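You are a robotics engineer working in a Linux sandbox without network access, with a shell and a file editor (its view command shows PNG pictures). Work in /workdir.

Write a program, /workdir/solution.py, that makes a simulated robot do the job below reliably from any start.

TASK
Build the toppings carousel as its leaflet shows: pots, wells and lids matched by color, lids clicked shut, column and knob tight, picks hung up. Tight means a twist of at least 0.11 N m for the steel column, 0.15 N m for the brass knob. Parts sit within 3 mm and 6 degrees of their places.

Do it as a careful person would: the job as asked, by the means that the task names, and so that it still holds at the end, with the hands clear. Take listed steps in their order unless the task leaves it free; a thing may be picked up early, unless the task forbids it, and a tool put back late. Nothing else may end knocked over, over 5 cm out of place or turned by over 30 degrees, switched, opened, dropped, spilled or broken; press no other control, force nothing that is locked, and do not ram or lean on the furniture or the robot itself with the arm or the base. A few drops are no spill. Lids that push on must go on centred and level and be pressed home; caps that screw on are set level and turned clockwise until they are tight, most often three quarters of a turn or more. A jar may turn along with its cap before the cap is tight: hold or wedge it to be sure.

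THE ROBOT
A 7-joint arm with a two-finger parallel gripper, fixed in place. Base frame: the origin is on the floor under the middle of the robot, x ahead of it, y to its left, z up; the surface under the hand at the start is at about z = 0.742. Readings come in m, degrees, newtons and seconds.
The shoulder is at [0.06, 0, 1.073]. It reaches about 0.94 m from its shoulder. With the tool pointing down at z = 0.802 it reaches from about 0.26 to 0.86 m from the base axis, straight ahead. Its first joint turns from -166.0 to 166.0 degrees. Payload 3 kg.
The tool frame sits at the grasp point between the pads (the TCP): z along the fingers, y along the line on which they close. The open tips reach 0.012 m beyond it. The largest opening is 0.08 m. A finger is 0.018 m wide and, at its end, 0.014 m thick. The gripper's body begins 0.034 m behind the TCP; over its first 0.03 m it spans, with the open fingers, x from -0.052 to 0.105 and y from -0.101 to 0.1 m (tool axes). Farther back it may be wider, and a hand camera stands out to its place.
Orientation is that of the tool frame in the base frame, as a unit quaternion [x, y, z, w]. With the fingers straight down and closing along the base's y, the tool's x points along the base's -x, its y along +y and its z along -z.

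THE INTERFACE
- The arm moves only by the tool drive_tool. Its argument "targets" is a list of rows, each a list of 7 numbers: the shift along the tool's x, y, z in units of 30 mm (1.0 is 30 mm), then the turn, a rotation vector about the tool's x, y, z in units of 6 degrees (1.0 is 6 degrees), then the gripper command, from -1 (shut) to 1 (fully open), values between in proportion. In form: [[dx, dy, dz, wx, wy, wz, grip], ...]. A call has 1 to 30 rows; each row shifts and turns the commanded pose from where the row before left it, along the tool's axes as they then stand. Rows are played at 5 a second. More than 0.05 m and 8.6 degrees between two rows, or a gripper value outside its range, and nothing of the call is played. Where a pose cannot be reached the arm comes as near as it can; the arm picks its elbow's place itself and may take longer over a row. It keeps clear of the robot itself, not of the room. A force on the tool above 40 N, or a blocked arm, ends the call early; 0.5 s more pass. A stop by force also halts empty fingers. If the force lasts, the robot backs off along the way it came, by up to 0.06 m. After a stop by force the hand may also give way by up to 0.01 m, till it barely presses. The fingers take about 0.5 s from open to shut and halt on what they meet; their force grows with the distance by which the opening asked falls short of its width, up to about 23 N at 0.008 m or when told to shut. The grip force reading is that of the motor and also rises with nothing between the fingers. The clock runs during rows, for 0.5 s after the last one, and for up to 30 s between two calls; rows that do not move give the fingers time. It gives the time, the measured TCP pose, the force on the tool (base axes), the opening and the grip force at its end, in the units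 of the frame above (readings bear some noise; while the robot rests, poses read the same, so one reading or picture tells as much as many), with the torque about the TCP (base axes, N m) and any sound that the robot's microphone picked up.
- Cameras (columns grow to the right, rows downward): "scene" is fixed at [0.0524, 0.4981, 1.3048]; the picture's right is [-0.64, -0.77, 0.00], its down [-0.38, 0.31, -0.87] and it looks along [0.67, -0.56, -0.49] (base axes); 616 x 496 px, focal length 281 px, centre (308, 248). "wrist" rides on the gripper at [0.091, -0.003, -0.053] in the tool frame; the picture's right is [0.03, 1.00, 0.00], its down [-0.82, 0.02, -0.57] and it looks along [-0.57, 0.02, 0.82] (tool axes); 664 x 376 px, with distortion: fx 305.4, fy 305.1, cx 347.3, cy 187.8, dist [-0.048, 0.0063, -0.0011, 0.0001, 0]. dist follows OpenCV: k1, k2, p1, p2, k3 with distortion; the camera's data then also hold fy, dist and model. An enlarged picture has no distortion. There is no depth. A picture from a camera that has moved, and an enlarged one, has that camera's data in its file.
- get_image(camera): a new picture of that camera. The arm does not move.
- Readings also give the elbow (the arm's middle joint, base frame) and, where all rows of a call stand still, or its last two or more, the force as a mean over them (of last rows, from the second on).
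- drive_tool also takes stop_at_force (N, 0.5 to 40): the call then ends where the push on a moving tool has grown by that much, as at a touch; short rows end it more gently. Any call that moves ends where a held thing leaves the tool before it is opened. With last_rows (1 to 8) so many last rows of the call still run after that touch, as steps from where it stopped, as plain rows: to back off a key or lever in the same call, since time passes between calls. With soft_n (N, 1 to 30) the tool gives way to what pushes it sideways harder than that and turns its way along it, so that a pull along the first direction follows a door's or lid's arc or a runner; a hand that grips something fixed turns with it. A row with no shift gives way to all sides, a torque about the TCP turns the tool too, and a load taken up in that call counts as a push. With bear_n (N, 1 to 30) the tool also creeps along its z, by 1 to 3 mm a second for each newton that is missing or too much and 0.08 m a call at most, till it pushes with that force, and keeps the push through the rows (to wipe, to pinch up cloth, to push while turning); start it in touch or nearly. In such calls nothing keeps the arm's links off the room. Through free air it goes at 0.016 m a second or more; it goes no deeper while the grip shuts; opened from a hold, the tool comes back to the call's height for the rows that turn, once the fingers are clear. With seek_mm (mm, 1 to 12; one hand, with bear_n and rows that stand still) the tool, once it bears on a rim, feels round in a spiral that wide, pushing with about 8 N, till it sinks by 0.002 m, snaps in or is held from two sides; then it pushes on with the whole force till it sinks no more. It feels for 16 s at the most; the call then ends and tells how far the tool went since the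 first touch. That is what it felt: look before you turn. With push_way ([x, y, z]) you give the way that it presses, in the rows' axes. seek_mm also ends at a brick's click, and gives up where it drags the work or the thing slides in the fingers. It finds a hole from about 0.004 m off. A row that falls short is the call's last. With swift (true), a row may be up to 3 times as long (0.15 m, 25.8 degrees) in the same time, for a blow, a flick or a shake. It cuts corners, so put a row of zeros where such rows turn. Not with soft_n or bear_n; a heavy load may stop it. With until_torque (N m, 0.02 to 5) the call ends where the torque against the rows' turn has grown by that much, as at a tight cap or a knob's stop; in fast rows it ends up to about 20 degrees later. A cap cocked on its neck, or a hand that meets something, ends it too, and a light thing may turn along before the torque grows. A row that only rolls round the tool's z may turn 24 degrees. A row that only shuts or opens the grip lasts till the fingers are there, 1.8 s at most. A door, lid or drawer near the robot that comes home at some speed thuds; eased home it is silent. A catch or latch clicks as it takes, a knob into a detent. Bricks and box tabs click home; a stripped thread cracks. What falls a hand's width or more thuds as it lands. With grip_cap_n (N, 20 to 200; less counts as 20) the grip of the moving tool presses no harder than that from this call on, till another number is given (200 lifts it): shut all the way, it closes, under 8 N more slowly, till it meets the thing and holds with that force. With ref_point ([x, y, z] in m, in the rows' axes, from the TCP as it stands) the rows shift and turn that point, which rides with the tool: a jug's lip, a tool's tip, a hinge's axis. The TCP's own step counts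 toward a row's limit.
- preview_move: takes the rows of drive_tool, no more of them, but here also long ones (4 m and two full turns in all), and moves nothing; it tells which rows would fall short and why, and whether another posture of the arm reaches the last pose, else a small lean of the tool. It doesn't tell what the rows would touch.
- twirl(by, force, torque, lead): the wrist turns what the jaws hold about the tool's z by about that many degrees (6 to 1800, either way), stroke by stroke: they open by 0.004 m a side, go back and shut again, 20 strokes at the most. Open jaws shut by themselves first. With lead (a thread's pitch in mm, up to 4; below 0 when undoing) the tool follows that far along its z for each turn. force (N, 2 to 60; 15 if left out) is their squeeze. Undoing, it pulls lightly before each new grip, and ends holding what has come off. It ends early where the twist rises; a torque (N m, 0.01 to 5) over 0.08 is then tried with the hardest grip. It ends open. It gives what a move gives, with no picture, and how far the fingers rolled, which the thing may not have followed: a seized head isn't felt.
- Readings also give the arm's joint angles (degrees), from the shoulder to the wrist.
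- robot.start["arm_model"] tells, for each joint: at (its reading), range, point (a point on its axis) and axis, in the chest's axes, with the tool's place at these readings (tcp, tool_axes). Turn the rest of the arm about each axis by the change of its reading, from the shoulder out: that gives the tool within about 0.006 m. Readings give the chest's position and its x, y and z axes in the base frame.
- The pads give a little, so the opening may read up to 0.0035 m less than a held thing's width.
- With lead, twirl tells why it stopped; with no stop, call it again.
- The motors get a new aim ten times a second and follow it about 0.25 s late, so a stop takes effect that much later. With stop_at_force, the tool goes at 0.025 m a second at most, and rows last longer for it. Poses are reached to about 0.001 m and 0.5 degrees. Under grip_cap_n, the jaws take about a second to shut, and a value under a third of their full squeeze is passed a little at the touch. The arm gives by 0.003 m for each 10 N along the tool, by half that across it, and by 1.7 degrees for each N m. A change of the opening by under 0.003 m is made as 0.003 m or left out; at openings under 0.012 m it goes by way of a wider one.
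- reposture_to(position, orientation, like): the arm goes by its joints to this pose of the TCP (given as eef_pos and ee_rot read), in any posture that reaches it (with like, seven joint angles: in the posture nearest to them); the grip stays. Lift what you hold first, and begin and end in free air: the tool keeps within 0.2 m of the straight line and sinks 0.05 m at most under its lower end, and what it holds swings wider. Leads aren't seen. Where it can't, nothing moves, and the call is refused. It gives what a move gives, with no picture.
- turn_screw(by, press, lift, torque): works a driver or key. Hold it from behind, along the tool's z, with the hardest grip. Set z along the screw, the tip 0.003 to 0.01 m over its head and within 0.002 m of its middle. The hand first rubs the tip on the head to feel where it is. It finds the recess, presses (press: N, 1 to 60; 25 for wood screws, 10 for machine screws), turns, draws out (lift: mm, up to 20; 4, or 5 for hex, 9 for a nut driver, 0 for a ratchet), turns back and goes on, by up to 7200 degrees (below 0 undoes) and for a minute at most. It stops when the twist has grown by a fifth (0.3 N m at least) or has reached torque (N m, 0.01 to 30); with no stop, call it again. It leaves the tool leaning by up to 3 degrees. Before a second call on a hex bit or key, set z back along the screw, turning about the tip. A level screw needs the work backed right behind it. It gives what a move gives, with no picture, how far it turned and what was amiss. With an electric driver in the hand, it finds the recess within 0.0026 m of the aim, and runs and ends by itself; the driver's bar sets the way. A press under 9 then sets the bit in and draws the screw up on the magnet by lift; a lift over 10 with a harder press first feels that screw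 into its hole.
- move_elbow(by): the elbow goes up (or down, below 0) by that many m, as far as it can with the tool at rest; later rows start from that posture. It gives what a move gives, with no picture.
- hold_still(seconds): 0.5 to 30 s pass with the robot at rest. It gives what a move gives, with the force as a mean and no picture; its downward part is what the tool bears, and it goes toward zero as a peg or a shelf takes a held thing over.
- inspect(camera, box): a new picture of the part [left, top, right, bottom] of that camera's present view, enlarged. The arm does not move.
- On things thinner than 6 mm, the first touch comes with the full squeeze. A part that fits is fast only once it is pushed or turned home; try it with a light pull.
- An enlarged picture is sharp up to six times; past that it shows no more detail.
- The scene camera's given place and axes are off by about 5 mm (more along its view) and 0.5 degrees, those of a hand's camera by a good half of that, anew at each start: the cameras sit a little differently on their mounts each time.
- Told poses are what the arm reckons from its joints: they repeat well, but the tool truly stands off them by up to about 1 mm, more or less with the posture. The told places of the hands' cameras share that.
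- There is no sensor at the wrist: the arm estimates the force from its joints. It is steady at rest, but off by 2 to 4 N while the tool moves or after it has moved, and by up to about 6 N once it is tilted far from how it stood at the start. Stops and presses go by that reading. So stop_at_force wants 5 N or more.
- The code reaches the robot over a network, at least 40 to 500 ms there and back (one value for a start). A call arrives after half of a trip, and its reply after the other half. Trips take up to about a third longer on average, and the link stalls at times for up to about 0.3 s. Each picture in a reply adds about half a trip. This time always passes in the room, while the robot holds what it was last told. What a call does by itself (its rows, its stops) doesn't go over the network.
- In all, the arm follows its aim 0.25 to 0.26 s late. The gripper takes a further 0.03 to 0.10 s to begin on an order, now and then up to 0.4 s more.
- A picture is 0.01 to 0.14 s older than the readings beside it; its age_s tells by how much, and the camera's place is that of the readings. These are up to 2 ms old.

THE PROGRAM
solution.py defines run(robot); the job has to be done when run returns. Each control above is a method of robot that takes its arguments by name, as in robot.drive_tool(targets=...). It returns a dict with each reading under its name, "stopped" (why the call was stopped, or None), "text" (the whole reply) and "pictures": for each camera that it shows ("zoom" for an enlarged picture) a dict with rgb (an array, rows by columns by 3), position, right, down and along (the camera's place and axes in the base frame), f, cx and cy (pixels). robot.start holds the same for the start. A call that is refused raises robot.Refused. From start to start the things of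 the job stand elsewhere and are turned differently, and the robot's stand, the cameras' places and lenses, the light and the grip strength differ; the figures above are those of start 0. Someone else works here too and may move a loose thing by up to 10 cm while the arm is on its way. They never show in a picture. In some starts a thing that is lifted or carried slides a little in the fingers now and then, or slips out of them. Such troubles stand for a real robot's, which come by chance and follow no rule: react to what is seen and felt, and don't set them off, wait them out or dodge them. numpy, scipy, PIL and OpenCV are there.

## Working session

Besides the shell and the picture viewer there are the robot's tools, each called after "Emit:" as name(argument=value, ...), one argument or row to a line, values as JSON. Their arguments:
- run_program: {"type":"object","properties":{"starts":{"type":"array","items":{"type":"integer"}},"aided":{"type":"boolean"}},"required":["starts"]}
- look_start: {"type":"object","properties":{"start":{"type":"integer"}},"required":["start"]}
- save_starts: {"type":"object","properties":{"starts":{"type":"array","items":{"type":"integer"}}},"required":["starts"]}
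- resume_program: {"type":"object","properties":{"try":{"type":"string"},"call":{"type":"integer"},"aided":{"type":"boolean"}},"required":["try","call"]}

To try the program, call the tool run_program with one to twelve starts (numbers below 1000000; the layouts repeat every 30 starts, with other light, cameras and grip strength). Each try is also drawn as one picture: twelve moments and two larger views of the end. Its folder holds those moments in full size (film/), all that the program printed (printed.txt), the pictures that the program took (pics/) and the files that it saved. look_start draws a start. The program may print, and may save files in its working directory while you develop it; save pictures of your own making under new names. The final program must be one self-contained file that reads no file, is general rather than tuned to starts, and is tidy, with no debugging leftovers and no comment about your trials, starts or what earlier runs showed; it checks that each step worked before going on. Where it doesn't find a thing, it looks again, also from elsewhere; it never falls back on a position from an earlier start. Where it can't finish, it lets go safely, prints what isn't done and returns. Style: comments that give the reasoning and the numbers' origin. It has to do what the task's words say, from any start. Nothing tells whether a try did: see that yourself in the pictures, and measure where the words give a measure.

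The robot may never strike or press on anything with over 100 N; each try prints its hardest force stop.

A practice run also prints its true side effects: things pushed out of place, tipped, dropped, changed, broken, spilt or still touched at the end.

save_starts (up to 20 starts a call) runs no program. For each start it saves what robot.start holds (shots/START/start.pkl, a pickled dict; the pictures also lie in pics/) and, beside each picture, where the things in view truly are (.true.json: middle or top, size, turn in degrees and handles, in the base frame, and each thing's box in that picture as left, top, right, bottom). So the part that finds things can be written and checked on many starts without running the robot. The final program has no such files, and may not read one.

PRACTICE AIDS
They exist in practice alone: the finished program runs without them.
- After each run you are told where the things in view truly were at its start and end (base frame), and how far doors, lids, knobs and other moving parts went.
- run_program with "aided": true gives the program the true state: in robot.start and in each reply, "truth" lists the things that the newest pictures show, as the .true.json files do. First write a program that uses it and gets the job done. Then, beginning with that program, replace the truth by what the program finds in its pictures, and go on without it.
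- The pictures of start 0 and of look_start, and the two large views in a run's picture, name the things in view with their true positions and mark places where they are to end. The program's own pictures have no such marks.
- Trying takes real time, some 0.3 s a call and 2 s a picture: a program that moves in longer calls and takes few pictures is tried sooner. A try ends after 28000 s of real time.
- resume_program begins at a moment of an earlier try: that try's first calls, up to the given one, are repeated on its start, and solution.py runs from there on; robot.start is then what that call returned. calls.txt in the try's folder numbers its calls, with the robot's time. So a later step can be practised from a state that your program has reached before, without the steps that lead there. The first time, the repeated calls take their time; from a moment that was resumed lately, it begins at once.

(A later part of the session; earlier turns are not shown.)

```bash
cd /workdir && wc -l src/*.py && cat src/p1_shapes.py src/p4_arm.py
```

```text
  326 src/p1_shapes.py
  293 src/p2_vision.py
  112 src/p3_table.py
  171 src/p4_arm.py
  221 src/p5_bench.py
  177 src/p6_hands.py
  344 src/p7_job.py
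 1644 total
"""Builds the toppings carousel in the order of its leaflet.

The leaflet's steps: base, brass ring, turntable, column, pots, lids, hanger, knob, picks.

Every part is round, so one method finds them all: the part's outline is laid over the hand
camera's picture and moved till its edges match. Each part is measured before it is gripped,
in the fingers, and in its place. A height map of the table decides from which side the hand
comes and how high it travels. Lengths are in m and angles in degrees, unless marked.
"""
from collections import namedtuple
from dataclasses import dataclass, replace
from functools import cached_property

import cv2
import numpy as np
from scipy import ndimage
from scipy.optimize import linear_sum_assignment
from scipy.spatial.transform import Rotation

MM = 0.001
UP = np.array([0.0, 0.0, 1.0])
SHOULDER = np.array([0.06, 0.0, 0.0])  # foot of the first joint's axis (robot's data)
TABLE_ABOUT = 0.742                    # task text; the true height is measured at each start


class Trouble(Exception):
    """A step did not work out; the job looks again and tries anew."""


class Unreachable(Trouble):
    """No pose of the hand gets at a part."""


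# ---------------------------------------------------------------- geometry

def turned(vector):
    """Rotation matrix for a rotation vector in degrees."""
    return cv2.Rodrigues(np.radians(np.asarray(vector, float)))[0]


def turn_of(matrix):
    """Rotation vector, in degrees, of a rotation matrix."""
    return Rotation.from_matrix(matrix).as_rotvec(degrees=True)


def heading(angle):
    return np.array([np.cos(np.radians(angle)), np.sin(np.radians(angle)), 0.0])


def angle_of(vector):
    return float(np.degrees(np.arctan2(vector[1], vector[0])))


def wrapped(angle, middle=0.0):
    return (angle - middle + 180) % 360 - 180 + middle


def bearing(point):
    """Direction of a point as seen from the shoulder."""
    return angle_of(point - SHOULDER)


def apart(a, b=SHOULDER):
    """Level distance between two points."""
    return float(np.hypot(a[0] - b[0], a[1] - b[1]))


def at_height(point, z):
    return np.array([point[0], point[1], z])


def grid(reach, step):
    """Level shifts that fill a circle."""
    ticks = np.arange(-int(reach / step), int(reach / step) + 1) * step
    x, y = (a.ravel() for a in np.meshgrid(ticks, ticks))
    return np.c_[x, y, 0 * x][np.hypot(x, y) <= reach]


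def attitude(yaw, lean=0.0):
    """Tool axes with the camera facing `yaw` and the jaws closing on a level line.

    With `lean` above 0 the fingers point ahead of straight down, and the camera sinks.
    """
    return turned(UP * yaw) @ turned([0, -lean, 0]) @ np.diag([-1.0, 1.0, -1.0])


def yaw_of(axes):
    return angle_of(axes[:, 1]) - 90


def righting(axis):
    """The shortest turn that brings `axis` upright."""
    return Rotation.align_vectors([UP], [axis])[0].as_matrix()


# ---------------------------------------------------------------- the kit

class Shape:
    """A round part: an outline of (radius, height) corners in mm, spun about its axis.

    The outline runs outwards along the bottom, up the side and inwards along the top. A
    corner with a third entry is a crease, which shows even where it is no silhouette.
    `marks` are circles off the axis (offset, radius, height, far half only), `count` of each.
    """
    CELL = 0.25 * MM

    def __init__(self, outline, marks=(), count=1):
        self.corners = np.array([corner[:2] for corner in outline]) * MM
        self.radius, self.height = self.corners.max(0)
        self.count = count
        self.offset = marks[0][0] * MM if marks else 0.0
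        ahead = np.roll(self.corners, -1, 0) - self.corners
        normals = np.c_[ahead[:, 1], -ahead[:, 0]] / np.linalg.norm(ahead, axis=1)[:, None]
        rows = []
        for k, (r, z) in enumerate(self.corners):
            if r > 0:
                convex = normals[k - 1] @ ahead[k] < 0
                rows.append(self._circle(UP * z, r, normals[k - 1], normals[k],
                                         convex, len(outline[k]) > 2))
        for offset, r, z, far_only in marks:
            for k in range(count):
                middle = (heading(360 * k / count) * offset + UP * z) * MM
                face = (0, 1 if z else -1)
                rows.append(self._circle(middle, r * MM, face, (-1, 0) if far_only else face,
                                         False, True))
        self.circles = np.vstack(rows)
        self.walls = np.array([(r, z) for (r, low), (dr, dz) in zip(self.corners, ahead)
                               if r > 0 and dr == 0 and dz > 4 * MM
                               for z in np.arange(low + MM, low + dz, 2 * MM)])
        self.skin = np.array([  # points all over it, 6 mm apart at most
            heading(angle) * r + UP * z
            for corner, way in zip(self.corners, ahead)
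            for r, z in np.linspace(corner, corner + way, int(np.hypot(*way) / 0.006) + 1, False)
            for angle in np.linspace(0, 360, int(r / MM) + 8, False)])
        # The inside, shrunk by 0.5 mm so that an edge is not hidden by its own faces.
        cells = np.round(self.corners / self.CELL).astype(np.int32) + [0, 4]
        solid = cv2.fillPoly(np.zeros(cells.max(0)[::-1] + 4, np.uint8), [cells], 1)
        self.solid = cv2.erode(solid, np.ones((5, 5), np.uint8)) > 0

    @staticmethod
    def _circle(middle, r, face_a, face_b, convex, crease):
        """Rows of point, tangent, both faces' normals and two flags, about 2 mm apart."""
        angles = np.linspace(0, 2 * np.pi, int(np.clip(np.pi * r / MM, 14, 64)), endpoint=False)
        out = np.c_[np.cos(angles), np.sin(angles), 0 * angles]
        return np.c_[middle + r * out, np.cross(UP, out), face_a[0] * out + face_a[1] * UP,
                     face_b[0] * out + face_b[1] * UP, np.tile([convex, crease], (len(out), 1))]

    def edges(self, eye):
        """Points and tangents of the edges that face an eye, all in the part's own axes."""
        rows = self.circles
        sight = eye - rows[:, :3]
        a, b = (sight * rows[:, 6:9]).sum(1) > 0, (sight * rows[:, 9:12]).sum(1) > 0
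        rows = rows[((a != b) & (rows[:, 12] > 0)) | (a & b & (rows[:, 13] > 0))]
        away = np.hypot(eye[0], eye[1])
        r, z = np.tile(self.walls[self.walls[:, 0] < 0.8 * away], (2, 1)).T
        side = np.arctan2(eye[1], eye[0]) + np.arccos(r / away) * np.repeat([1, -1], len(r) // 2)
        return (np.vstack([rows[:, :3], np.c_[r * np.cos(side), r * np.sin(side), z]]),
                np.vstack([rows[:, 3:6], np.tile(UP, (len(r), 1))]))

    def holds(self, points):
        """Which points lie inside."""
        r = (np.hypot(points[..., 0], points[..., 1]) / self.CELL).astype(int)
        z = (points[..., 2] / self.CELL + 4.5).astype(int)
        return self.solid[z.clip(0, len(self.solid) - 1), r.clip(0, self.solid.shape[1] - 1)]


# Measured in close pictures from several sides, for a kit whose turntable is 180 mm wide.
# Kits differ by one common factor, which is measured at each start.
SHAPES = {
    "base": Shape([(0, 0), (58, 0), (58, 10.5), (53.5, 16), (6, 16), (6, 59.3, 1), (5.3, 60),
                   (2.9, 60), (2.9, 69.2), (2.1, 70, 1), (0, 70)]),
    "ring": Shape([(7.1, 0, 1), (19.4, 0), (19.9, 0.6), (19.9, 11.4, 1), (19.4, 12),
                   (7.1, 12, 1)]),
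    "turntable": Shape([(6.3, 0), (90, 0), (90, 13.4, 1), (89.5, 13.8), (14, 13.8, 1),
                        (14, 31, 1), (13.5, 31.5), (6.5, 31.5, 1)],
                       marks=[(60, 27.1, 13.8, False), (60, 22.3, 13.8, True)], count=5),
    "column": Shape([(0, 0), (12, 0, 1), (12, 3), (9, 8), (9, 84.5, 1), (8.2, 85.5), (2.9, 85.5),
                     (2.9, 110.2), (2.1, 111), (0, 111)]),
    "pot": Shape([(0, 0), (21.4, 0), (22, 0.6, 1), (22, 41.3), (19, 42.4, 1), (19, 49.3),
                  (18.3, 50), (16.3, 50, 1), (16.3, 44), (0, 44)]),
    "lid": Shape([(19.3, 0, 1), (22.5, 0, 1), (22.5, 10.8, 1), (20.6, 13, 1), (0, 13), (0, 8),
                  (19.3, 8)]),
    "hanger": Shape([(3.5, 0, 1), (31, 0, 1), (31, 5.5, 1), (30.5, 6), (10.3, 6, 1),
                     (10.3, 15.5, 1), (9.8, 16), (4, 16), (3.5, 15.4, 1)],
                    marks=[(22, 3, 6, False), (22, 3, 0, False)], count=3),
    "knob": Shape([(0, 0), (11.4, 0, 1), (11.4, 20.8, 1), (8.5, 23.8, 1), (0, 23.8)]),
    "pick": Shape([(0, 0), (0.6, 0), (1.5, 6), (1.5, 50), (6, 50), (6, 82), (4.3, 85), (0, 85)]),
    "handle": Shape([(0, 50), (6, 50), (6, 82), (4.3, 85), (0, 85)]),  # a pick in its block
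}
# The stretch of each part's height (mm) that shows its paint best.
CORES = {"base": (10, 16), "ring": (4, 12), "turntable": (8, 14), "column": (20, 80),
         "pot": (10, 35), "lid": (5, 12), "hanger": (3, 6), "knob": (6, 20), "pick": (58, 78),
         "handle": (58, 78)}
HUES = {"red": (-25, 16), "blue": (195, 252), "green": (75, 175), "yellow": (16, 75),
        "purple": (252, 325)}
POTS, LIDS = ([f"{colour} {kind}" for colour in HUES] for kind in ("pot", "lid"))
PICKS = ["first pick", "second pick", "third pick"]
ORDER = ["ring", "turntable", "column", *POTS, *LIDS, "hanger", "knob", *PICKS]
PAINTS = {"base": "grey", "column": "grey",
          **dict.fromkeys(("turntable", "ring", "hanger", "knob"), "yellow"),  # wood and brass
          **{name: name.split()[0] for name in POTS + LIDS}, **dict.fromkeys(PICKS, "black")}
# Where the fingers hold a part (mm): its radius and height there, and the lowest they may go.
GRIPS = {"ring": (19.9, 7, 0), "turntable": (14, 24, 13.8), "column": (9, 79, 0),
         "pot": (22, 35, 0), "lid": (22.5, 7, 0), "hanger": (10.3, 12, 6), "knob": (11.4, 14, 0),
         "pick": (6, 72, 56), "handle": (6, 72, 56)}
# Held upright, pots and lids leave the hand 0 to 2 mm beside the column; leaning, 8 to 14 mm.
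LEANS = {"pot": 15, "lid": 15}
# Where a part belongs: on which part, and at what height of that part's outline. Counted up from
# there (mm): where the two begin to engage, where it is let go, and from where it would slide
# home by itself. The ring has to slide the last bit, as the spindle meets the palm first.
Seat = namedtuple("Seat", "bearer height mouth short slides")
SEATS = {"ring": Seat("base", 16, 54, 11, 36), "turntable": Seat("base", 28, 42, 0, 15),
         "column": Seat("base", 60, 10, 5, 0), "pot": Seat("turntable", 6.3, 7.5, 0, 0),
         "lid": Seat("pot", 42.4, 7.6, 0.5, 0), "hanger": Seat("column", 85.5, 25.5, 0, 15),
         "knob": Seat("hanger", 16, 9.5, 7, 0), "pick": Seat("hanger", -44, 50, 0, 28)}
TWISTS = {"column": 0.11, "knob": 0.15}  # N m (task text)
PITCH = 1.0  # mm a turn, as usual for studs 6 mm thick
# Where a part is tried if it meets a rim: so close together that no mouth fits between.
TAPS = [np.zeros(3), *(heading(angle) * 0.9 * MM for angle in (180, 0, 120, 300, 60, 240)),
        *(heading(angle) * 1.9 * MM for angle in range(0, 360, 45))]
TRIES = 7  # for each step of the leaflet
# The tilts at which a part may come to rest after a fall.
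FALLEN = {"ring": [90], "column": [92], "pot": [90, 180], "lid": [90, 180], "hanger": [154, 180],
          "knob": [90, 180], "pick": [88]}
# Yaw, lean and distance: all round, near and far, so that no error can pass for another.
CALIBRATION_VIEWS = ((0, 0, 0.26), (-90, 0, 0.24), (0, -25, 0.22), (90, 22, 0.32),
                     (180, -15, 0.24), (180, 0, 0.24))


def kind_of(name):
    return name.split()[-1]


def bearer_of(name):
    return name.replace("lid", "pot") if name in LIDS else SEATS[kind_of(name)].bearer


@dataclass(frozen=True, eq=False)
class Body:
    """A shape in its place: `foot` is the middle of its underside."""
    kind: str
    foot: np.ndarray
    axes: np.ndarray
    scale: float

    @property
    def shape(self):
        return SHAPES[self.kind]

    @property
    def radius(self):
        return self.shape.radius * self.scale

    @property
    def height(self):
        return self.shape.height * self.scale

    @property
    def bulk(self):
        """Radius of the ball round it."""
        return float(np.hypot(self.radius, self.height / 2))

    @property
    def axis(self):
        return self.axes[:, 2]

    @property
    def middle(self):
        return self.foot + self.axis * self.height / 2

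    @property
    def tilt(self):
        return float(np.degrees(np.arccos(np.clip(self.axis[2], -1, 1))))

    @property
    def fallen(self):
        return self.tilt > 20

    @property
    def pivot(self):
        """Of a held part, in the tool's frame: the point of its axis between the pads."""
        return self.foot - self.axis * (self.foot @ self.axis)

    @property
    def span(self):
        """Its lowest and highest z."""
        r, z = self.shape.corners.T * self.scale
        along, across = self.foot[2] + z * self.axis[2], r * np.hypot(*self.axis[:2])
        return (along - across).min(), (along + across).max()

    @property
    def skin(self):
        return self.world(self.shape.skin)

    def world(self, points):
        return self.foot + self.scale * points @ self.axes.T

    def local(self, points):
        return (points - self.foot) @ self.axes / self.scale

    def up(self, millimetres):
        """The point on its axis at that height of its outline."""
        return self.world(UP * millimetres * MM)

    def mark(self, k, millimetres):
        """The middle of its k-th well or hole, at that height of its outline."""
        return self.world(heading(360 * k / self.shape.count) * self.shape.offset
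                          + UP * millimetres * MM)

    def shifted(self, shift):
        return replace(self, foot=self.foot + shift)

    def spun(self, angle):
        return replace(self, axes=self.axes @ turned(UP * angle))

    def swung(self, turn, pivot):
        return replace(self, foot=pivot + turn @ (self.foot - pivot), axes=turn @ self.axes)

    def resting(self, z):
        return self.shifted(UP * (z - self.span[0]))

    def in_frame(self, origin, axes):
        return replace(self, foot=axes.T @ (self.foot - origin), axes=axes.T @ self.axes)

    def from_frame(self, origin, axes):
        return replace(self, foot=origin + axes @ self.foot, axes=axes @ self.axes)


# ---------------------------------------------------------------- the arm

TIP = 12 * MM    # the fingertips' reach beyond the TCP (robot's data)
PALM = 34 * MM   # from the TCP back to the gripper's body (robot's data)
WIDEST = 0.08


def finger_boxes(width):
    """Pads and shanks as boxes (two opposite corners) in the tool's axes."""
    pad = np.array([[-9, 0, -7], [9, 14, 12]]) * MM
    shank = np.array([[-10, 7, -17], [10, 21, -7]]) * MM
    root = np.array([[-11, 11, -34], [11, 27, -17]]) * MM
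    return [(box + [0, width / 2, 0]) * [1, side, 1]
            for box in (pad, shank, root) for side in (1, -1)]


# The rest of the hand, likewise: palm, its upper part, plug, camera, its bracket and wrist.
# From the robot's data and the scene camera's pictures, rounded outwards.
HAND = np.array([[[-23, -102, -60], [23, 102, -34]], [[-32, -102, -110], [32, 102, -60]],
                 [[-52, -18, -85], [-20, 18, -44]], [[74, -17, -85], [107, 17, -49]],
                 [[20, -17, -100], [80, 17, -68]], [[-46, -90, -270], [62, 50, -106]]]) * MM
WRIST = 0.07  # radius of the ball round the arm's sixth joint


class Chain:
    """The arm's joints, to tell beforehand whether a pose is within comfortable reach."""

    def __init__(self, start):
        model, chest = start["arm_model"], np.array(start["chest axes"])
        self.at, self.range = np.array(model["at"]), np.array(model["range"])
        self.points = start["chest position"] + np.array(model["point"]) @ chest
        self.axes = np.array(model["axis"]) @ chest
        self.tcp = np.array(start["eef_pos"])
        self.tool = Rotation.from_quat(start["ee_rot"]).as_matrix()

    def forward(self, angles):
        turn, shift, points, axes = np.eye(3), np.zeros(3), [], []
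        for point, axis, angle in zip(self.points, self.axes, angles - self.at):
            points.append(turn @ point + shift)
            axes.append(turn @ axis)
            turn = turn @ turned(axis * angle)
            shift = points[-1] - turn @ point
        return turn @ self.tcp + shift, turn @ self.tool, np.array(points), np.array(axes)

    def posture(self, tcp, axes):
        """Joint angles for a pose, with the elbow up; None where there are none."""
        way = bearing(tcp)
        roll = wrapped(way - yaw_of(axes), self.range[6].mean())
        angles = np.array([way, 25, 0, 115, 0, 40, roll])
        free = [0, 1, 3, 4, 5, 6]
        for _ in range(16):
            place, tool, points, hinges = self.forward(angles)
            miss = np.r_[tcp - place, cv2.Rodrigues(axes @ tool.T)[0].ravel()]
            if abs(miss).max() < 5e-4:
                # The arm is longest with its elbow at 27 degrees; 39 leaves 4 mm to spare.
                spare = np.minimum(angles - self.range[:, 0], self.range[:, 1] - angles)
                fits = angles[3] > 39 and (spare > [5, 5, 5, 4, 15, 6, 14]).all()
                return angles if fits else None
            slope = np.c_[np.cross(hinges, place - points), hinges][free]
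            step = np.linalg.solve(slope @ slope.T + 1e-5 * np.eye(6), slope @ miss)
            angles[free] += np.degrees(step / max(1, abs(step).max() / 0.6))
        return None


class Arm:
    """Turns poses into the rows of drive_tool and keeps the newest readings."""

    def __init__(self, robot):
        self.robot, self.chain = robot, Chain(robot.start)
        self.opening = WIDEST
        self.heard = ""
        self.note(robot.start)
        self.lens = robot.start["pictures"]["wrist"]
        self.lens_at = self.axes.T @ (self.lens["position"] - self.tcp)
        self.lens_axes = self.axes.T @ np.c_[self.lens["right"], self.lens["down"],
                                             self.lens["along"]]
        self.camera = Camera()

    def note(self, reply, aim=None):
        """Takes in a reply. Rows count from the commanded pose, which is never told, so it is
        reckoned: the last aim, drawn a little toward the readings. Taking them in full would
        make the arm hunt, since its joints stick by up to 1 mm."""
        self.reply = reply
        self.tcp = np.array(reply["eef_pos"], float)
        self.axes = Rotation.from_quat(reply["ee_rot"]).as_matrix()
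        self.width = reply["width"]
        self.heard += str(reply.get("heard") or "")
        self.aim = self.tcp, self.axes
        if aim and not reply["stopped"] and np.linalg.norm(aim[0] - self.tcp) < 4 * MM:
            self.aim = (aim[0] + 0.4 * (self.tcp - aim[0]),
                        aim[1] @ turned(0.4 * turn_of(aim[1].T @ self.axes)))
        return reply["stopped"]

    def follow(self, poses, pace, **options):
        """Drives through poses, at most `pace` and 7.5 degrees a row. Gives why it stopped."""
        poses = list(poses)
        while poses:
            rows, (tcp, axes) = [], self.aim
            while poses and len(rows) < 30:
                shift, turn = poses[0][0] - tcp, turn_of(axes.T @ poses[0][1])
                count = int(max(np.linalg.norm(shift) / pace, np.linalg.norm(turn) / 7.5)) + 1
                rows.append([*axes.T @ shift / count / 0.03, *turn / count / 6,
                             2 * self.opening / WIDEST - 1])
                tcp, axes = tcp + shift / count, axes @ turned(turn / count)
                if count == 1:
                    poses.pop(0)
            if self.note(self.robot.drive_tool(targets=np.array(rows).tolist(), **options),
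                         (tcp, axes)):
                break
        return self.reply["stopped"]

    def move(self, tcp, axes=None, pace=0.02, **options):
        return self.follow([(tcp, self.aim[1] if axes is None else axes)], pace, **options)

    def feel(self, tcp, axes=None, pace=1.5 * MM, force=8):
        """Moves till it meets something; gives how far it then is from its goal. The force is
        only an estimate and may stop the tool in free air, so a stop has to come twice."""
        for attempt in range(5):
            before = self.tcp
            stopped = self.move(tcp, axes, pace, stop_at_force=force)
            if "force" not in str(stopped) or attempt and np.linalg.norm(self.tcp - before) < MM:
                break
        return float(np.linalg.norm(self.tcp - tcp))

    def twist(self):
        """The torque about the upright, as a mean of four readings."""
        return np.mean([self.robot.hold_still(seconds=0.5)["torque"][2] for _ in range(4)])

    def stay(self, rows, **options):
        return self.follow([self.aim] * rows, 1.0, **options)

    def jaws(self, opening):
        self.opening = float(np.clip(opening, 0, WIDEST))
        self.stay(2)

    def settle(self, tcp, axes):
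        """Moves warily to a pose, and takes out what the joints' sticking leaves."""
        for _ in range(4):
            self.move(tcp, axes, 5 * MM, stop_at_force=15)
            if self.reply["stopped"] or apart(self.tcp, tcp) < 0.3 * MM:
                break
        return self.reply["stopped"]

    def view(self, point=None, radius=0.0, from_hand=False):
        """The hand camera's whole picture, or an enlarged one of a ball round a point.
        With `from_hand`, the view measures in the tool's frame."""
        lens = self.lens
        size = np.array(np.shape(lens["rgb"])[1::-1])
        box = [0, 0, *size]
        if point is not None:
            q = ((point - self.tcp) @ self.axes - self.lens_at) @ self.lens_axes - self.camera.mount[:3]
            depth = max(q[2], 0.02)
            slant = min(np.hypot(q[0], q[1]) / depth, 1.5)
            middle = ((lens["cx"], lens["cy"])
                      + lens["f"] * q[:2] / depth * (1 + lens.get("dist", [0])[0] * slant ** 2))
            half = max(lens["f"] * radius / depth * np.hypot(1, slant), 28)  # sharp to six times
            middle = np.clip(middle, 0, size)
            box = [*np.maximum(middle - half, 0), *np.minimum(middle + half, size)]
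        reply = self.robot.inspect(camera="wrist", box=[int(edge) for edge in box])
        picture, hand = dict(reply["pictures"]["zoom"]), (self.tcp, self.axes, self.width)
        if from_hand:
            picture["position"], hand = picture["position"] - self.tcp, (0, np.eye(3), self.width)
            for key in ("position", "right", "down", "along"):
                picture[key] = picture[key] @ self.axes
        return View(picture, self.camera, hand)

    def facing(self, point, axes, distance):
        """The TCP's place from which the camera has the point in its middle."""
        return point - axes @ (self.lens_at + distance * self.lens_axes[:, 2])
```

```bash
cd /workdir && cat src/p5_bench.py src/p6_hands.py
```

```text
# ---------------------------------------------------------------- moving and looking

AMPLE = 2 * MM   # room round the hand that needs no bettering
SCANT = -3 * MM  # the least that may do, as the hand's boxes are rounded outwards
LOOSE = 8 * MM   # how much wider than a part the jaws open to let it go


class Bench:
    """Knows what stands where, moves the hand clear of it all, and looks for the parts."""

    def __init__(self, robot):
        self.robot, self.arm = robot, Arm(robot)
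        self.table, self.scale = TABLE_ABOUT, 1.0
        self.parts = {}                     # name: body, as last seen
        self.last_at = {}                   # name: place, for parts that have gone missing
        self.last_view = None
        self.heights = np.zeros(OUT.shape)  # of everything else on the table
        self.top = np.zeros(OUT.shape, bool)
        self.clutter = np.zeros((0, 3))
        self.load = None                    # the held body, in the tool's frame

    # ---- keeping clear

    def others(self, *skipped):
        return [body for name, body in self.parts.items() if name not in skipped]

    def obstacles(self, *skipped):
        return np.vstack([self.clutter] + [body.skin for body in self.others(*skipped)])

    def room(self, obstacles, tcp, axes, opening, load=None):
        """The hand's distance from the obstacles, and from the table but for the fingers."""
        boxes = [*HAND, *(np.sort(box, 0) for box in finger_boxes(opening))]
        if load:
            boxes.append([load.skin.min(0), load.skin.max(0)])
        low, high = np.array(boxes).transpose(1, 0, 2)
        bottoms = tcp[2] + np.minimum(low * axes[2], high * axes[2]).sum(1)
        points = (obstacles - tcp) @ axes
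        points = points[((points > low.min(0) - 0.03) & (points < high.max(0) + 0.03)).all(1)]
        out = np.maximum(low[:, None] - points, points - high[:, None])
        gaps = np.linalg.norm(out.clip(0), axis=2) + out.max(2).clip(max=0)
        return min(gaps.min(initial=0.03), bottoms[:len(HAND)].min() - self.table)

    def merit(self, obstacles, tcp, axes, opening):
        """How good a pose is: its room, as far as that matters; -1 where it's out of reach."""
        room = min(self.room(obstacles, tcp, axes, opening), 0.014)
        angles = self.arm.chain.posture(tcp, axes) if room > -0.005 else None
        if angles is None or self.arm.chain.posture(tcp + 0.06 * UP, axes) is None:
            return -1.0
        wrist = self.arm.chain.forward(angles)[2][5]
        gap = np.linalg.norm(obstacles - wrist, axis=1).min(initial=wrist[2] - self.table)
        room = min(room, gap - WRIST)
        # Of poses with like room, that with the least rolling wins.
        return room - abs(room * (angles[6] - self.arm.reply["joint angles"][6])) / 800

    def drive(self, stopped=None):
        """Checks that a move has met nothing and lost nothing."""
        if self.load and (self.arm.width < 3 * MM or "left the" in str(self.arm.reply["stopped"])):
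            raise Trouble("it slipped out of the fingers")
        if stopped:
            raise Trouble(stopped)

    def travel(self, tcp, axes, or_higher=False):
        """Goes up, round the shoulder and down, no higher than what stands between asks."""
        arm, obstacles = self.arm, self.obstacles()
        ends = []
        for place, turn in (arm.aim, (tcp, axes)):
            way = bearing(place)
            yaw = way - wrapped(way - yaw_of(turn), arm.chain.range[6].mean())  # last joint's stop
            ends.append((np.array([way, apart(place), place[2], yaw]), turned(-UP * yaw) @ turn))
        (first, lean), (last, last_lean) = ends
        bend = turn_of(lean.T @ last_lean)
        count = max(apart(arm.tcp, tcp) / 0.028, abs(last - first)[3] / 7, np.linalg.norm(bend) / 7)
        places, turns = [], []
        for share in np.linspace(0, 1, int(count) + 2):
            way, out, z, yaw = first + (last - first) * share
            turn = turned(UP * yaw) @ lean @ turned(bend * share)
            hang = -(self.load.skin @ turn[2]).min() if self.load else 0
            place = SHOULDER + heading(way) * out + UP * max(z, self.table + max(hang, TIP) + 0.02)
            while self.room(obstacles, place, turn, max(arm.opening, arm.width), self.load) < 0.018:
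                place = place + 0.01 * UP
            places.append(place)
            turns.append(turn)
        places = np.array(places)
        z = ndimage.maximum_filter1d(places[:, 2], 3)
        goal = places[-1].copy() if or_higher else tcp
        places[:, 2] = np.minimum(np.maximum.accumulate(z), np.maximum.accumulate(z[::-1])[::-1])
        poses = list(zip(places, turns))
        # A row at rest at each corner keeps the arm from cutting it.
        self.drive(arm.follow([poses[0], *poses, poses[-1], (goal, axes), (goal, axes)], 0.03))
        if np.linalg.norm(arm.tcp - goal) > 0.01:
            raise Trouble("the arm fell short")

    def face(self, point, distance, yaw=0.0, lean=0.0):
        """Brings a point into the camera's middle, or as near to that as the arm reaches.
        `yaw` counts from straight outwards."""
        axes = attitude(bearing(point) + yaw, lean)
        tcp = self.arm.facing(point, axes, distance)
        while self.arm.chain.posture(tcp, axes) is None and abs(apart(tcp) - 0.55) > 0.02:
            tcp = tcp + heading(bearing(tcp)) * 0.02 * np.sign(0.55 - apart(tcp))
        self.travel(tcp, axes, or_higher=True)

    # ---- finding the parts

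    def sweep(self, ways, rings=((0.38, 0.32, -15), (0.66, 0.28, -10))):
        """Whole pictures in these directions, on rings (radius, height, lean) round the robot."""
        views, ways = [], sorted(ways, key=lambda way: way * -bearing(self.arm.tcp))
        self.arm.jaws(WIDEST)
        for out, height, lean in rings:
            for way in ways:
                self.travel(SHOULDER + heading(way) * out + UP * (self.table + height),
                            attitude(way, lean), or_higher=True)
                views.append(self.arm.view())
            ways.reverse()
        return views

    def calibrate(self):
        """Finds the base. Views of it from all round give the camera's true seat, the table's
        height and the kit's size. Gives the whole pictures taken on the way."""
        arm = self.arm
        views = self.sweep((-50, -17, 17, 50), rings=[(0.45, 0.32, -10)])
        colours = np.vstack([view.blurred[60:250:4, 150:500:4].reshape(-1, 3) for view in views])
        tints = colours / colours[:, 1:2]
        for reach in (1, 0.2, 0.1, 0.05):  # closes in on the commonest tint
            arm.camera.white = np.median(tints[abs(tints - arm.camera.white).max(1) < reach], 0)
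        sizes = [Body("base", UP * self.table, np.eye(3), scale)
                 for scale in np.arange(0.88, 1.13, 0.03)]
        offers = Survey(views, self.table).candidates("grey", sizes, OUT < 0.85, 8, 4 * MM)
        for _, base in sorted(offers, key=lambda offer: -offer[0])[:3]:
            close = []
            for yaw, lean, distance in CALIBRATION_VIEWS:
                self.face(base.middle, distance, yaw, lean)
                close.append(arm.view(base.middle, 0.075))
                if len(close) == 1:
                    bodies = [replace(size, foot=base.foot) for size in sizes]
                    base = fit(close, snap(close, bodies, grid(0.02, 0.002), 0.002)[0], size=0.05)
                else:
                    base = fit(close, base, shift=(8, 8, 8), size=0.05, mount=True,
                               reaches=(9, 6, 4, 2.5, 1.2))
                if close[-1].support(base) < 0.35:
                    break
            else:
                for _ in range(2):
                    base = fit(close + views, base, shift=(8, 8, 8), size=0.05, mount=True)
                self.parts["base"], self.table, self.scale = base, base.foot[2], base.scale
                return views
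            arm.camera.mount = np.zeros(6)
        raise Trouble("the base is not to be seen")

    def poses(self, name, fallen=False):
        """Lists of the poses in which a part may rest on the table."""
        body = Body(kind_of(name), UP * self.table, np.eye(3), self.scale)
        groups = [spins(body, 4 * MM)]
        if body.kind == "pick":
            groups = [[replace(body, kind="handle").shifted(UP * 5.5 * MM * self.scale)]]
        for tilt in FALLEN.get(body.kind, ()) if fallen else ():
            down = body.swung(turned([0, tilt, 0]), body.middle).resting(self.table)
            groups.append(spins(down, 4 * MM) if tilt == 180 else
                          [down.swung(turned(UP * yaw), down.middle) for yaw in range(0, 360, 8)])
        return groups

    def survey(self, views, names, near, reach, fallen):
        """Looks for these parts in whole pictures. Gives the survey if it has them all."""
        survey = Survey(views, self.table)
        found = survey.identify({name: self.poses(name, fallen) for name in names}, near, reach,
                                self.others(*names))
        self.parts.update(found)
        return survey if len(found) == len(names) else None

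    def take_stock(self):
        """Finds all parts, and maps what else stands on the table."""
        views = self.calibrate()
        base = self.parts["base"].foot
        for ways, fallen in (((-42, -14, 14, 42), False), ((-60, -28, 0, 28, 60), True)):
            views += self.sweep(bearing(base) + np.array(ways))
            missing = [name for name in PAINTS if name not in self.parts]
            survey = self.survey(views, missing, base, 0.9 if fallen else 0.62, fallen)
            if survey:
                return self.chart(survey)
        raise Trouble("not found: " + ", ".join(name for name in PAINTS if name not in self.parts))

    def chart(self, survey):
        """Notes the heights of all that is no part, as points for `room`."""
        self.top |= survey.top
        self.heights = survey.heights(self.others())
        for body in self.others():
            if body.kind == "handle":  # the picks hide their block from the survey
                self.heights[distances(body.foot) < 0.022] = body.up(54)[2] - self.table
        self.clutter = np.vstack([
            PLAN[tall] + np.outer(self.table + self.heights[tall] - drop, UP)
            for drop in np.arange(0, 0.2, 0.03)
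            for tall in [(self.heights > drop + 0.012) & (OUT < 1.02)
                         & (np.indices(OUT.shape).sum(0) % 2 == 0)]])

    def lose(self, name):
        self.last_at[name] = self.parts.pop(name).middle

    def seek(self, name):
        """Looks for a part that has gone missing: round about, then all over the table."""
        near, views = self.last_at[name], []
        self.arm.jaws(WIDEST)
        for yaw, lean in ((0, -15), (-70, 0), (70, 0), (160, 0)):
            self.face(at_height(near, self.table), 0.36, yaw, lean)
            views.append(self.arm.view())
        if not self.survey(views, [name], near, 0.22, True):
            views += self.sweep(bearing(near) + np.array([-45, -15, 15, 45]))
            if not self.survey(views, [name], near, 0.9, True):
                raise Trouble(f"the {name} is not to be seen")

    def sight(self, name, body, reach=0.012, least=0.4):
        """Measures a part that should be within `reach` of `body`. None unless the picture
        shows that share of its edges."""
        arm, others = self.arm, self.others(name)
        if self.load:
            others.append(self.load.from_frame(arm.tcp, arm.axes))
        view = self.last_view = arm.view(body.middle, body.bulk + reach - 0.005)
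        step = max(1.2 * MM, reach / 40)
        body = snap([view], spins(body, 1.3 * step), grid(reach, step), step, others)[0]
        body = fit([view], body, others, reaches=(3, 2, 1.2, 0.7, 0.5))
        return body if view.support(body, others) > least else None


# ---------------------------------------------------------------- handling a part

class Hands(Bench):
    """Takes parts up, sets them down, and stands them up again after a fall."""

    def __init__(self, robot):
        super().__init__(robot)
        self.held = None  # name of the part in the fingers

    def opening_for(self, body, spare=0.014):
        return min(2 * GRIPS[body.kind][0] * MM * self.scale + spare, WIDEST)

    @staticmethod
    def grasp_pose(body, yaw, lean):
        """The tool's pose that holds a body: as deep as the fingertips may go."""
        _, height, floor = GRIPS[body.kind]
        if body.kind == "column" and body.fallen:  # nearer its middle, or its weight swings it
            height = 60
        axes, contact = attitude(yaw, lean), body.up(height)
        lowest = body.span[0] if body.fallen else body.up(floor)[2]
        tips = TIP * np.cos(np.radians(lean)) + 9 * MM * abs(np.sin(np.radians(lean)))
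        short = max(lowest + 1.3 * MM + tips - contact[2], 0) / np.cos(np.radians(lean))
        return contact - short * axes[:, 2], axes

    def choose_grasp(self, name):
        """Yaw and lean with which to take a part: straight down where that goes. Over a fallen
        part the hand leans toward the top end, which leaves it most swing to stand it up."""
        body, obstacles = self.parts[name], self.obstacles(name)
        yaws = bearing(body.foot) + np.arange(0, 360, 12)
        choices = [(yaws, lean) for lean in (LEANS.get(body.kind, 0), 12, 22, 0, -12, -22, 30, -30, -40)]
        if body.fallen:
            yaws = yaws if body.tilt > 170 else np.array([angle_of(-body.axis)])
            choices = [(yaws, lean) for lean in np.arange(min(body.tilt / 2, 38), -30, -4)]
            choices += [(yaws + 180, lean) for lean in (0, -20, 20)]
        offers = []
        for yaws, lean in choices:
            offers += [(self.merit(obstacles, *self.grasp_pose(body, yaw, lean),
                                   self.opening_for(body)), yaw, lean) for yaw in yaws]
            if max(offers)[0] > AMPLE:
                break
        if max(offers)[0] < SCANT:
            raise Unreachable(f"no way to the {name}")
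        return max(offers)[1:]

    def remeasure(self, name):
        """Looks at a part again. Gives how far it is from where it was thought to be."""
        before = self.parts[name]
        body = self.sight(name, before)
        if body is None:
            self.lose(name)
            raise Trouble(f"the {name} is not where it was")
        self.parts[name] = body
        return apart(body.middle, before.middle)

    def grip(self, name, yaw, lean):
        """Shuts the fingers on a part. It is measured at each stage, as someone may move it."""
        arm, body = self.arm, self.parts[name]
        tcp, axes = self.grasp_pose(body, yaw, lean)
        clear = body.span[1] - tcp[2] + TIP + 0.008  # the fingertips just over its top
        arm.opening = self.opening_for(body)
        self.travel(tcp + UP * (clear + 0.04), axes)
        self.remeasure(name)
        if body.fallen and body.tilt < 170:
            yaw += angle_of(self.parts[name].axis) - angle_of(body.axis)
        tcp, axes = self.grasp_pose(self.parts[name], yaw, lean)
        self.drive(arm.settle(tcp + UP * clear, axes))
        if self.remeasure(name) > 3 * MM:
            raise Trouble(f"the {name} moved")
        tcp, axes = self.grasp_pose(self.parts[name], yaw, lean)
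        if arm.feel(tcp, axes, 5 * MM) > 3 * MM:
            raise Trouble("the fingers met something")
        arm.jaws(0)
        if not self.spans(body):
            arm.jaws(self.opening_for(body))
            raise Trouble(f"the fingers missed the {name}")

    def spans(self, body):
        """Whether the opening is that of this part; the pads give by up to 3.5 mm."""
        return abs(self.arm.width + MM - self.opening_for(body, 0)) < 3.5 * MM

    def take(self, name):
        """Grips a part, notes how it sits in the fingers, and lifts it."""
        arm = self.arm
        self.grip(name, *self.choose_grasp(name))
        body = self.parts.pop(name)
        load = body.in_frame(arm.tcp, arm.axes)
        # The jaws have centred it and set it square to them.
        square = Rotation.align_vectors([load.axis * [1, 0, 1]], [load.axis])[0].as_matrix()
        load = load.swung(square, load.pivot).shifted(-load.pivot * [0, 1, 0])
        # It still rests where it was, so its height is known. That fixes its size as this
        # picture shows it, and by that size later pictures tell its distance.
        view = arm.view(body.middle, body.bulk + 0.006, from_hand=True)
        load = fit([view], load, shift=(1, 0.3, 0.1), size=0.01)
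        self.held, self.load = name, replace(load, kind=kind_of(name))
        lift = 0.056 * self.scale if body.kind == "handle" else 0.012  # a pick leaves its block
        stuck = arm.feel(arm.aim[0] + UP * lift, pace=5 * MM, force=12) > 5 * MM
        self.drive(stuck and f"the {name} is stuck")

    def check_load(self):
        """Measures the held part, which may have slid in the fingers. Tells whether it has."""
        arm, load = self.arm, self.load
        view = arm.view(arm.tcp + arm.axes @ load.middle, load.bulk + 0.008, from_hand=True)
        self.load = slid(view, load, [body.in_frame(arm.tcp, arm.axes) for body in self.others()])
        return self.load is not load

    @property
    def slant(self):
        """The angle between the held part's axis and the tool's."""
        return 180 - self.load.tilt

    def carrying(self, foot, yaw, tilt=0.0):
        """The tool's pose that brings the held part's foot there, with its axis at that tilt."""
        way = turn_of(righting(self.arm.axes @ self.load.axis))
        axes = turned(way * (1 - tilt / max(np.linalg.norm(way), 1e-6))) @ self.arm.axes
        axes = turned(UP * (yaw - yaw_of(axes))) @ axes
        sunk = (self.load.skin - self.load.foot) @ axes[2]  # a tilted part rests on its rim
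        return foot - axes @ self.load.foot - UP * sunk.min(), axes

    def choose_yaw(self, pose_at, opening, yaws=range(0, 360, 6)):
        """(merit, yaw) of the best pose among pose_at(yaw)."""
        obstacles = self.obstacles()
        return max((self.merit(obstacles, *pose_at(yaw), opening), yaw) for yaw in yaws)

    def release(self):
        """Lets go and draws the fingers off upwards."""
        arm = self.arm
        body = replace(self.load.from_frame(arm.tcp, arm.axes), scale=self.scale)
        self.parts[self.held], self.held, self.load = body, None, None
        arm.jaws(self.opening_for(body, LOOSE))
        self.drive(arm.move(at_height(arm.aim[0], body.span[1] + TIP + 0.015), pace=0.01))

    def free_spots(self, radius):
        """Bare places in easy reach, out of the carousel's way; the near ones first."""
        taken = ~self.top | (self.heights > 0.012)
        taken |= distances(self.parts["base"].foot) < SHAPES["turntable"].radius + 0.03
        for body in self.others():
            taken |= distances(body.middle) < (body.bulk if body.fallen else body.radius)
        room = ndimage.distance_transform_edt(~taken) * CELL - radius
        merit = 6 * np.minimum(room, 0.045) - distances(self.arm.tcp) - 9 * (abs(OUT - 0.57) > 0.16)
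        for _ in range(3):
            spot = PLAN.reshape(-1, 3)[merit.argmax()]
            merit[distances(spot) < 0.08] = -np.inf
            yield spot + UP * self.table

    def choose_rest(self):
        """Spot, yaw and tilt at which to let the held part go: upright, or so nearly that it
        rights itself, if the hand can swing that far. Else on its side, with its top toward
        the robot, where the next grip can lean enough. A pick can only lie."""
        load = self.load
        tilts = (88, 70, 50) if load.kind == "pick" else (0, 6, 12, 90, 98, 106, 180)
        spots = list(self.free_spots(load.radius + 0.07 * (self.slant > 45)))
        for tilt in tilts:
            for spot in spots:
                yaws = range(0, 360, 12)
                if tilt > 45:
                    yaws = [yaw for yaw in yaws if heading(bearing(spot))
                            @ self.carrying(spot, yaw, tilt)[1] @ load.axis < 0.1]
                merit, yaw = self.choose_yaw(lambda yaw: self.carrying(spot, yaw, tilt),
                                             self.opening_for(load, LOOSE), yaws)
                if merit > 0:
                    return spot, yaw, tilt
        raise Trouble(f"no room to put the {self.held} down")

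    def put_down(self):
        arm, name = self.arm, self.held
        spot, yaw, tilt = self.choose_rest()
        self.travel(*self.carrying(spot + UP * 0.02, yaw, tilt))
        self.check_load()
        self.drive(arm.move(*self.carrying(spot + UP * 0.008, yaw, tilt)))
        arm.feel(*self.carrying(spot - UP * 0.002, yaw, tilt), force=6)
        self.release()
        body = self.parts[name]
        if not body.fallen:
            body = body.swung(righting(body.axis), body.foot)
        self.parts[name] = body.resting(self.table)
```

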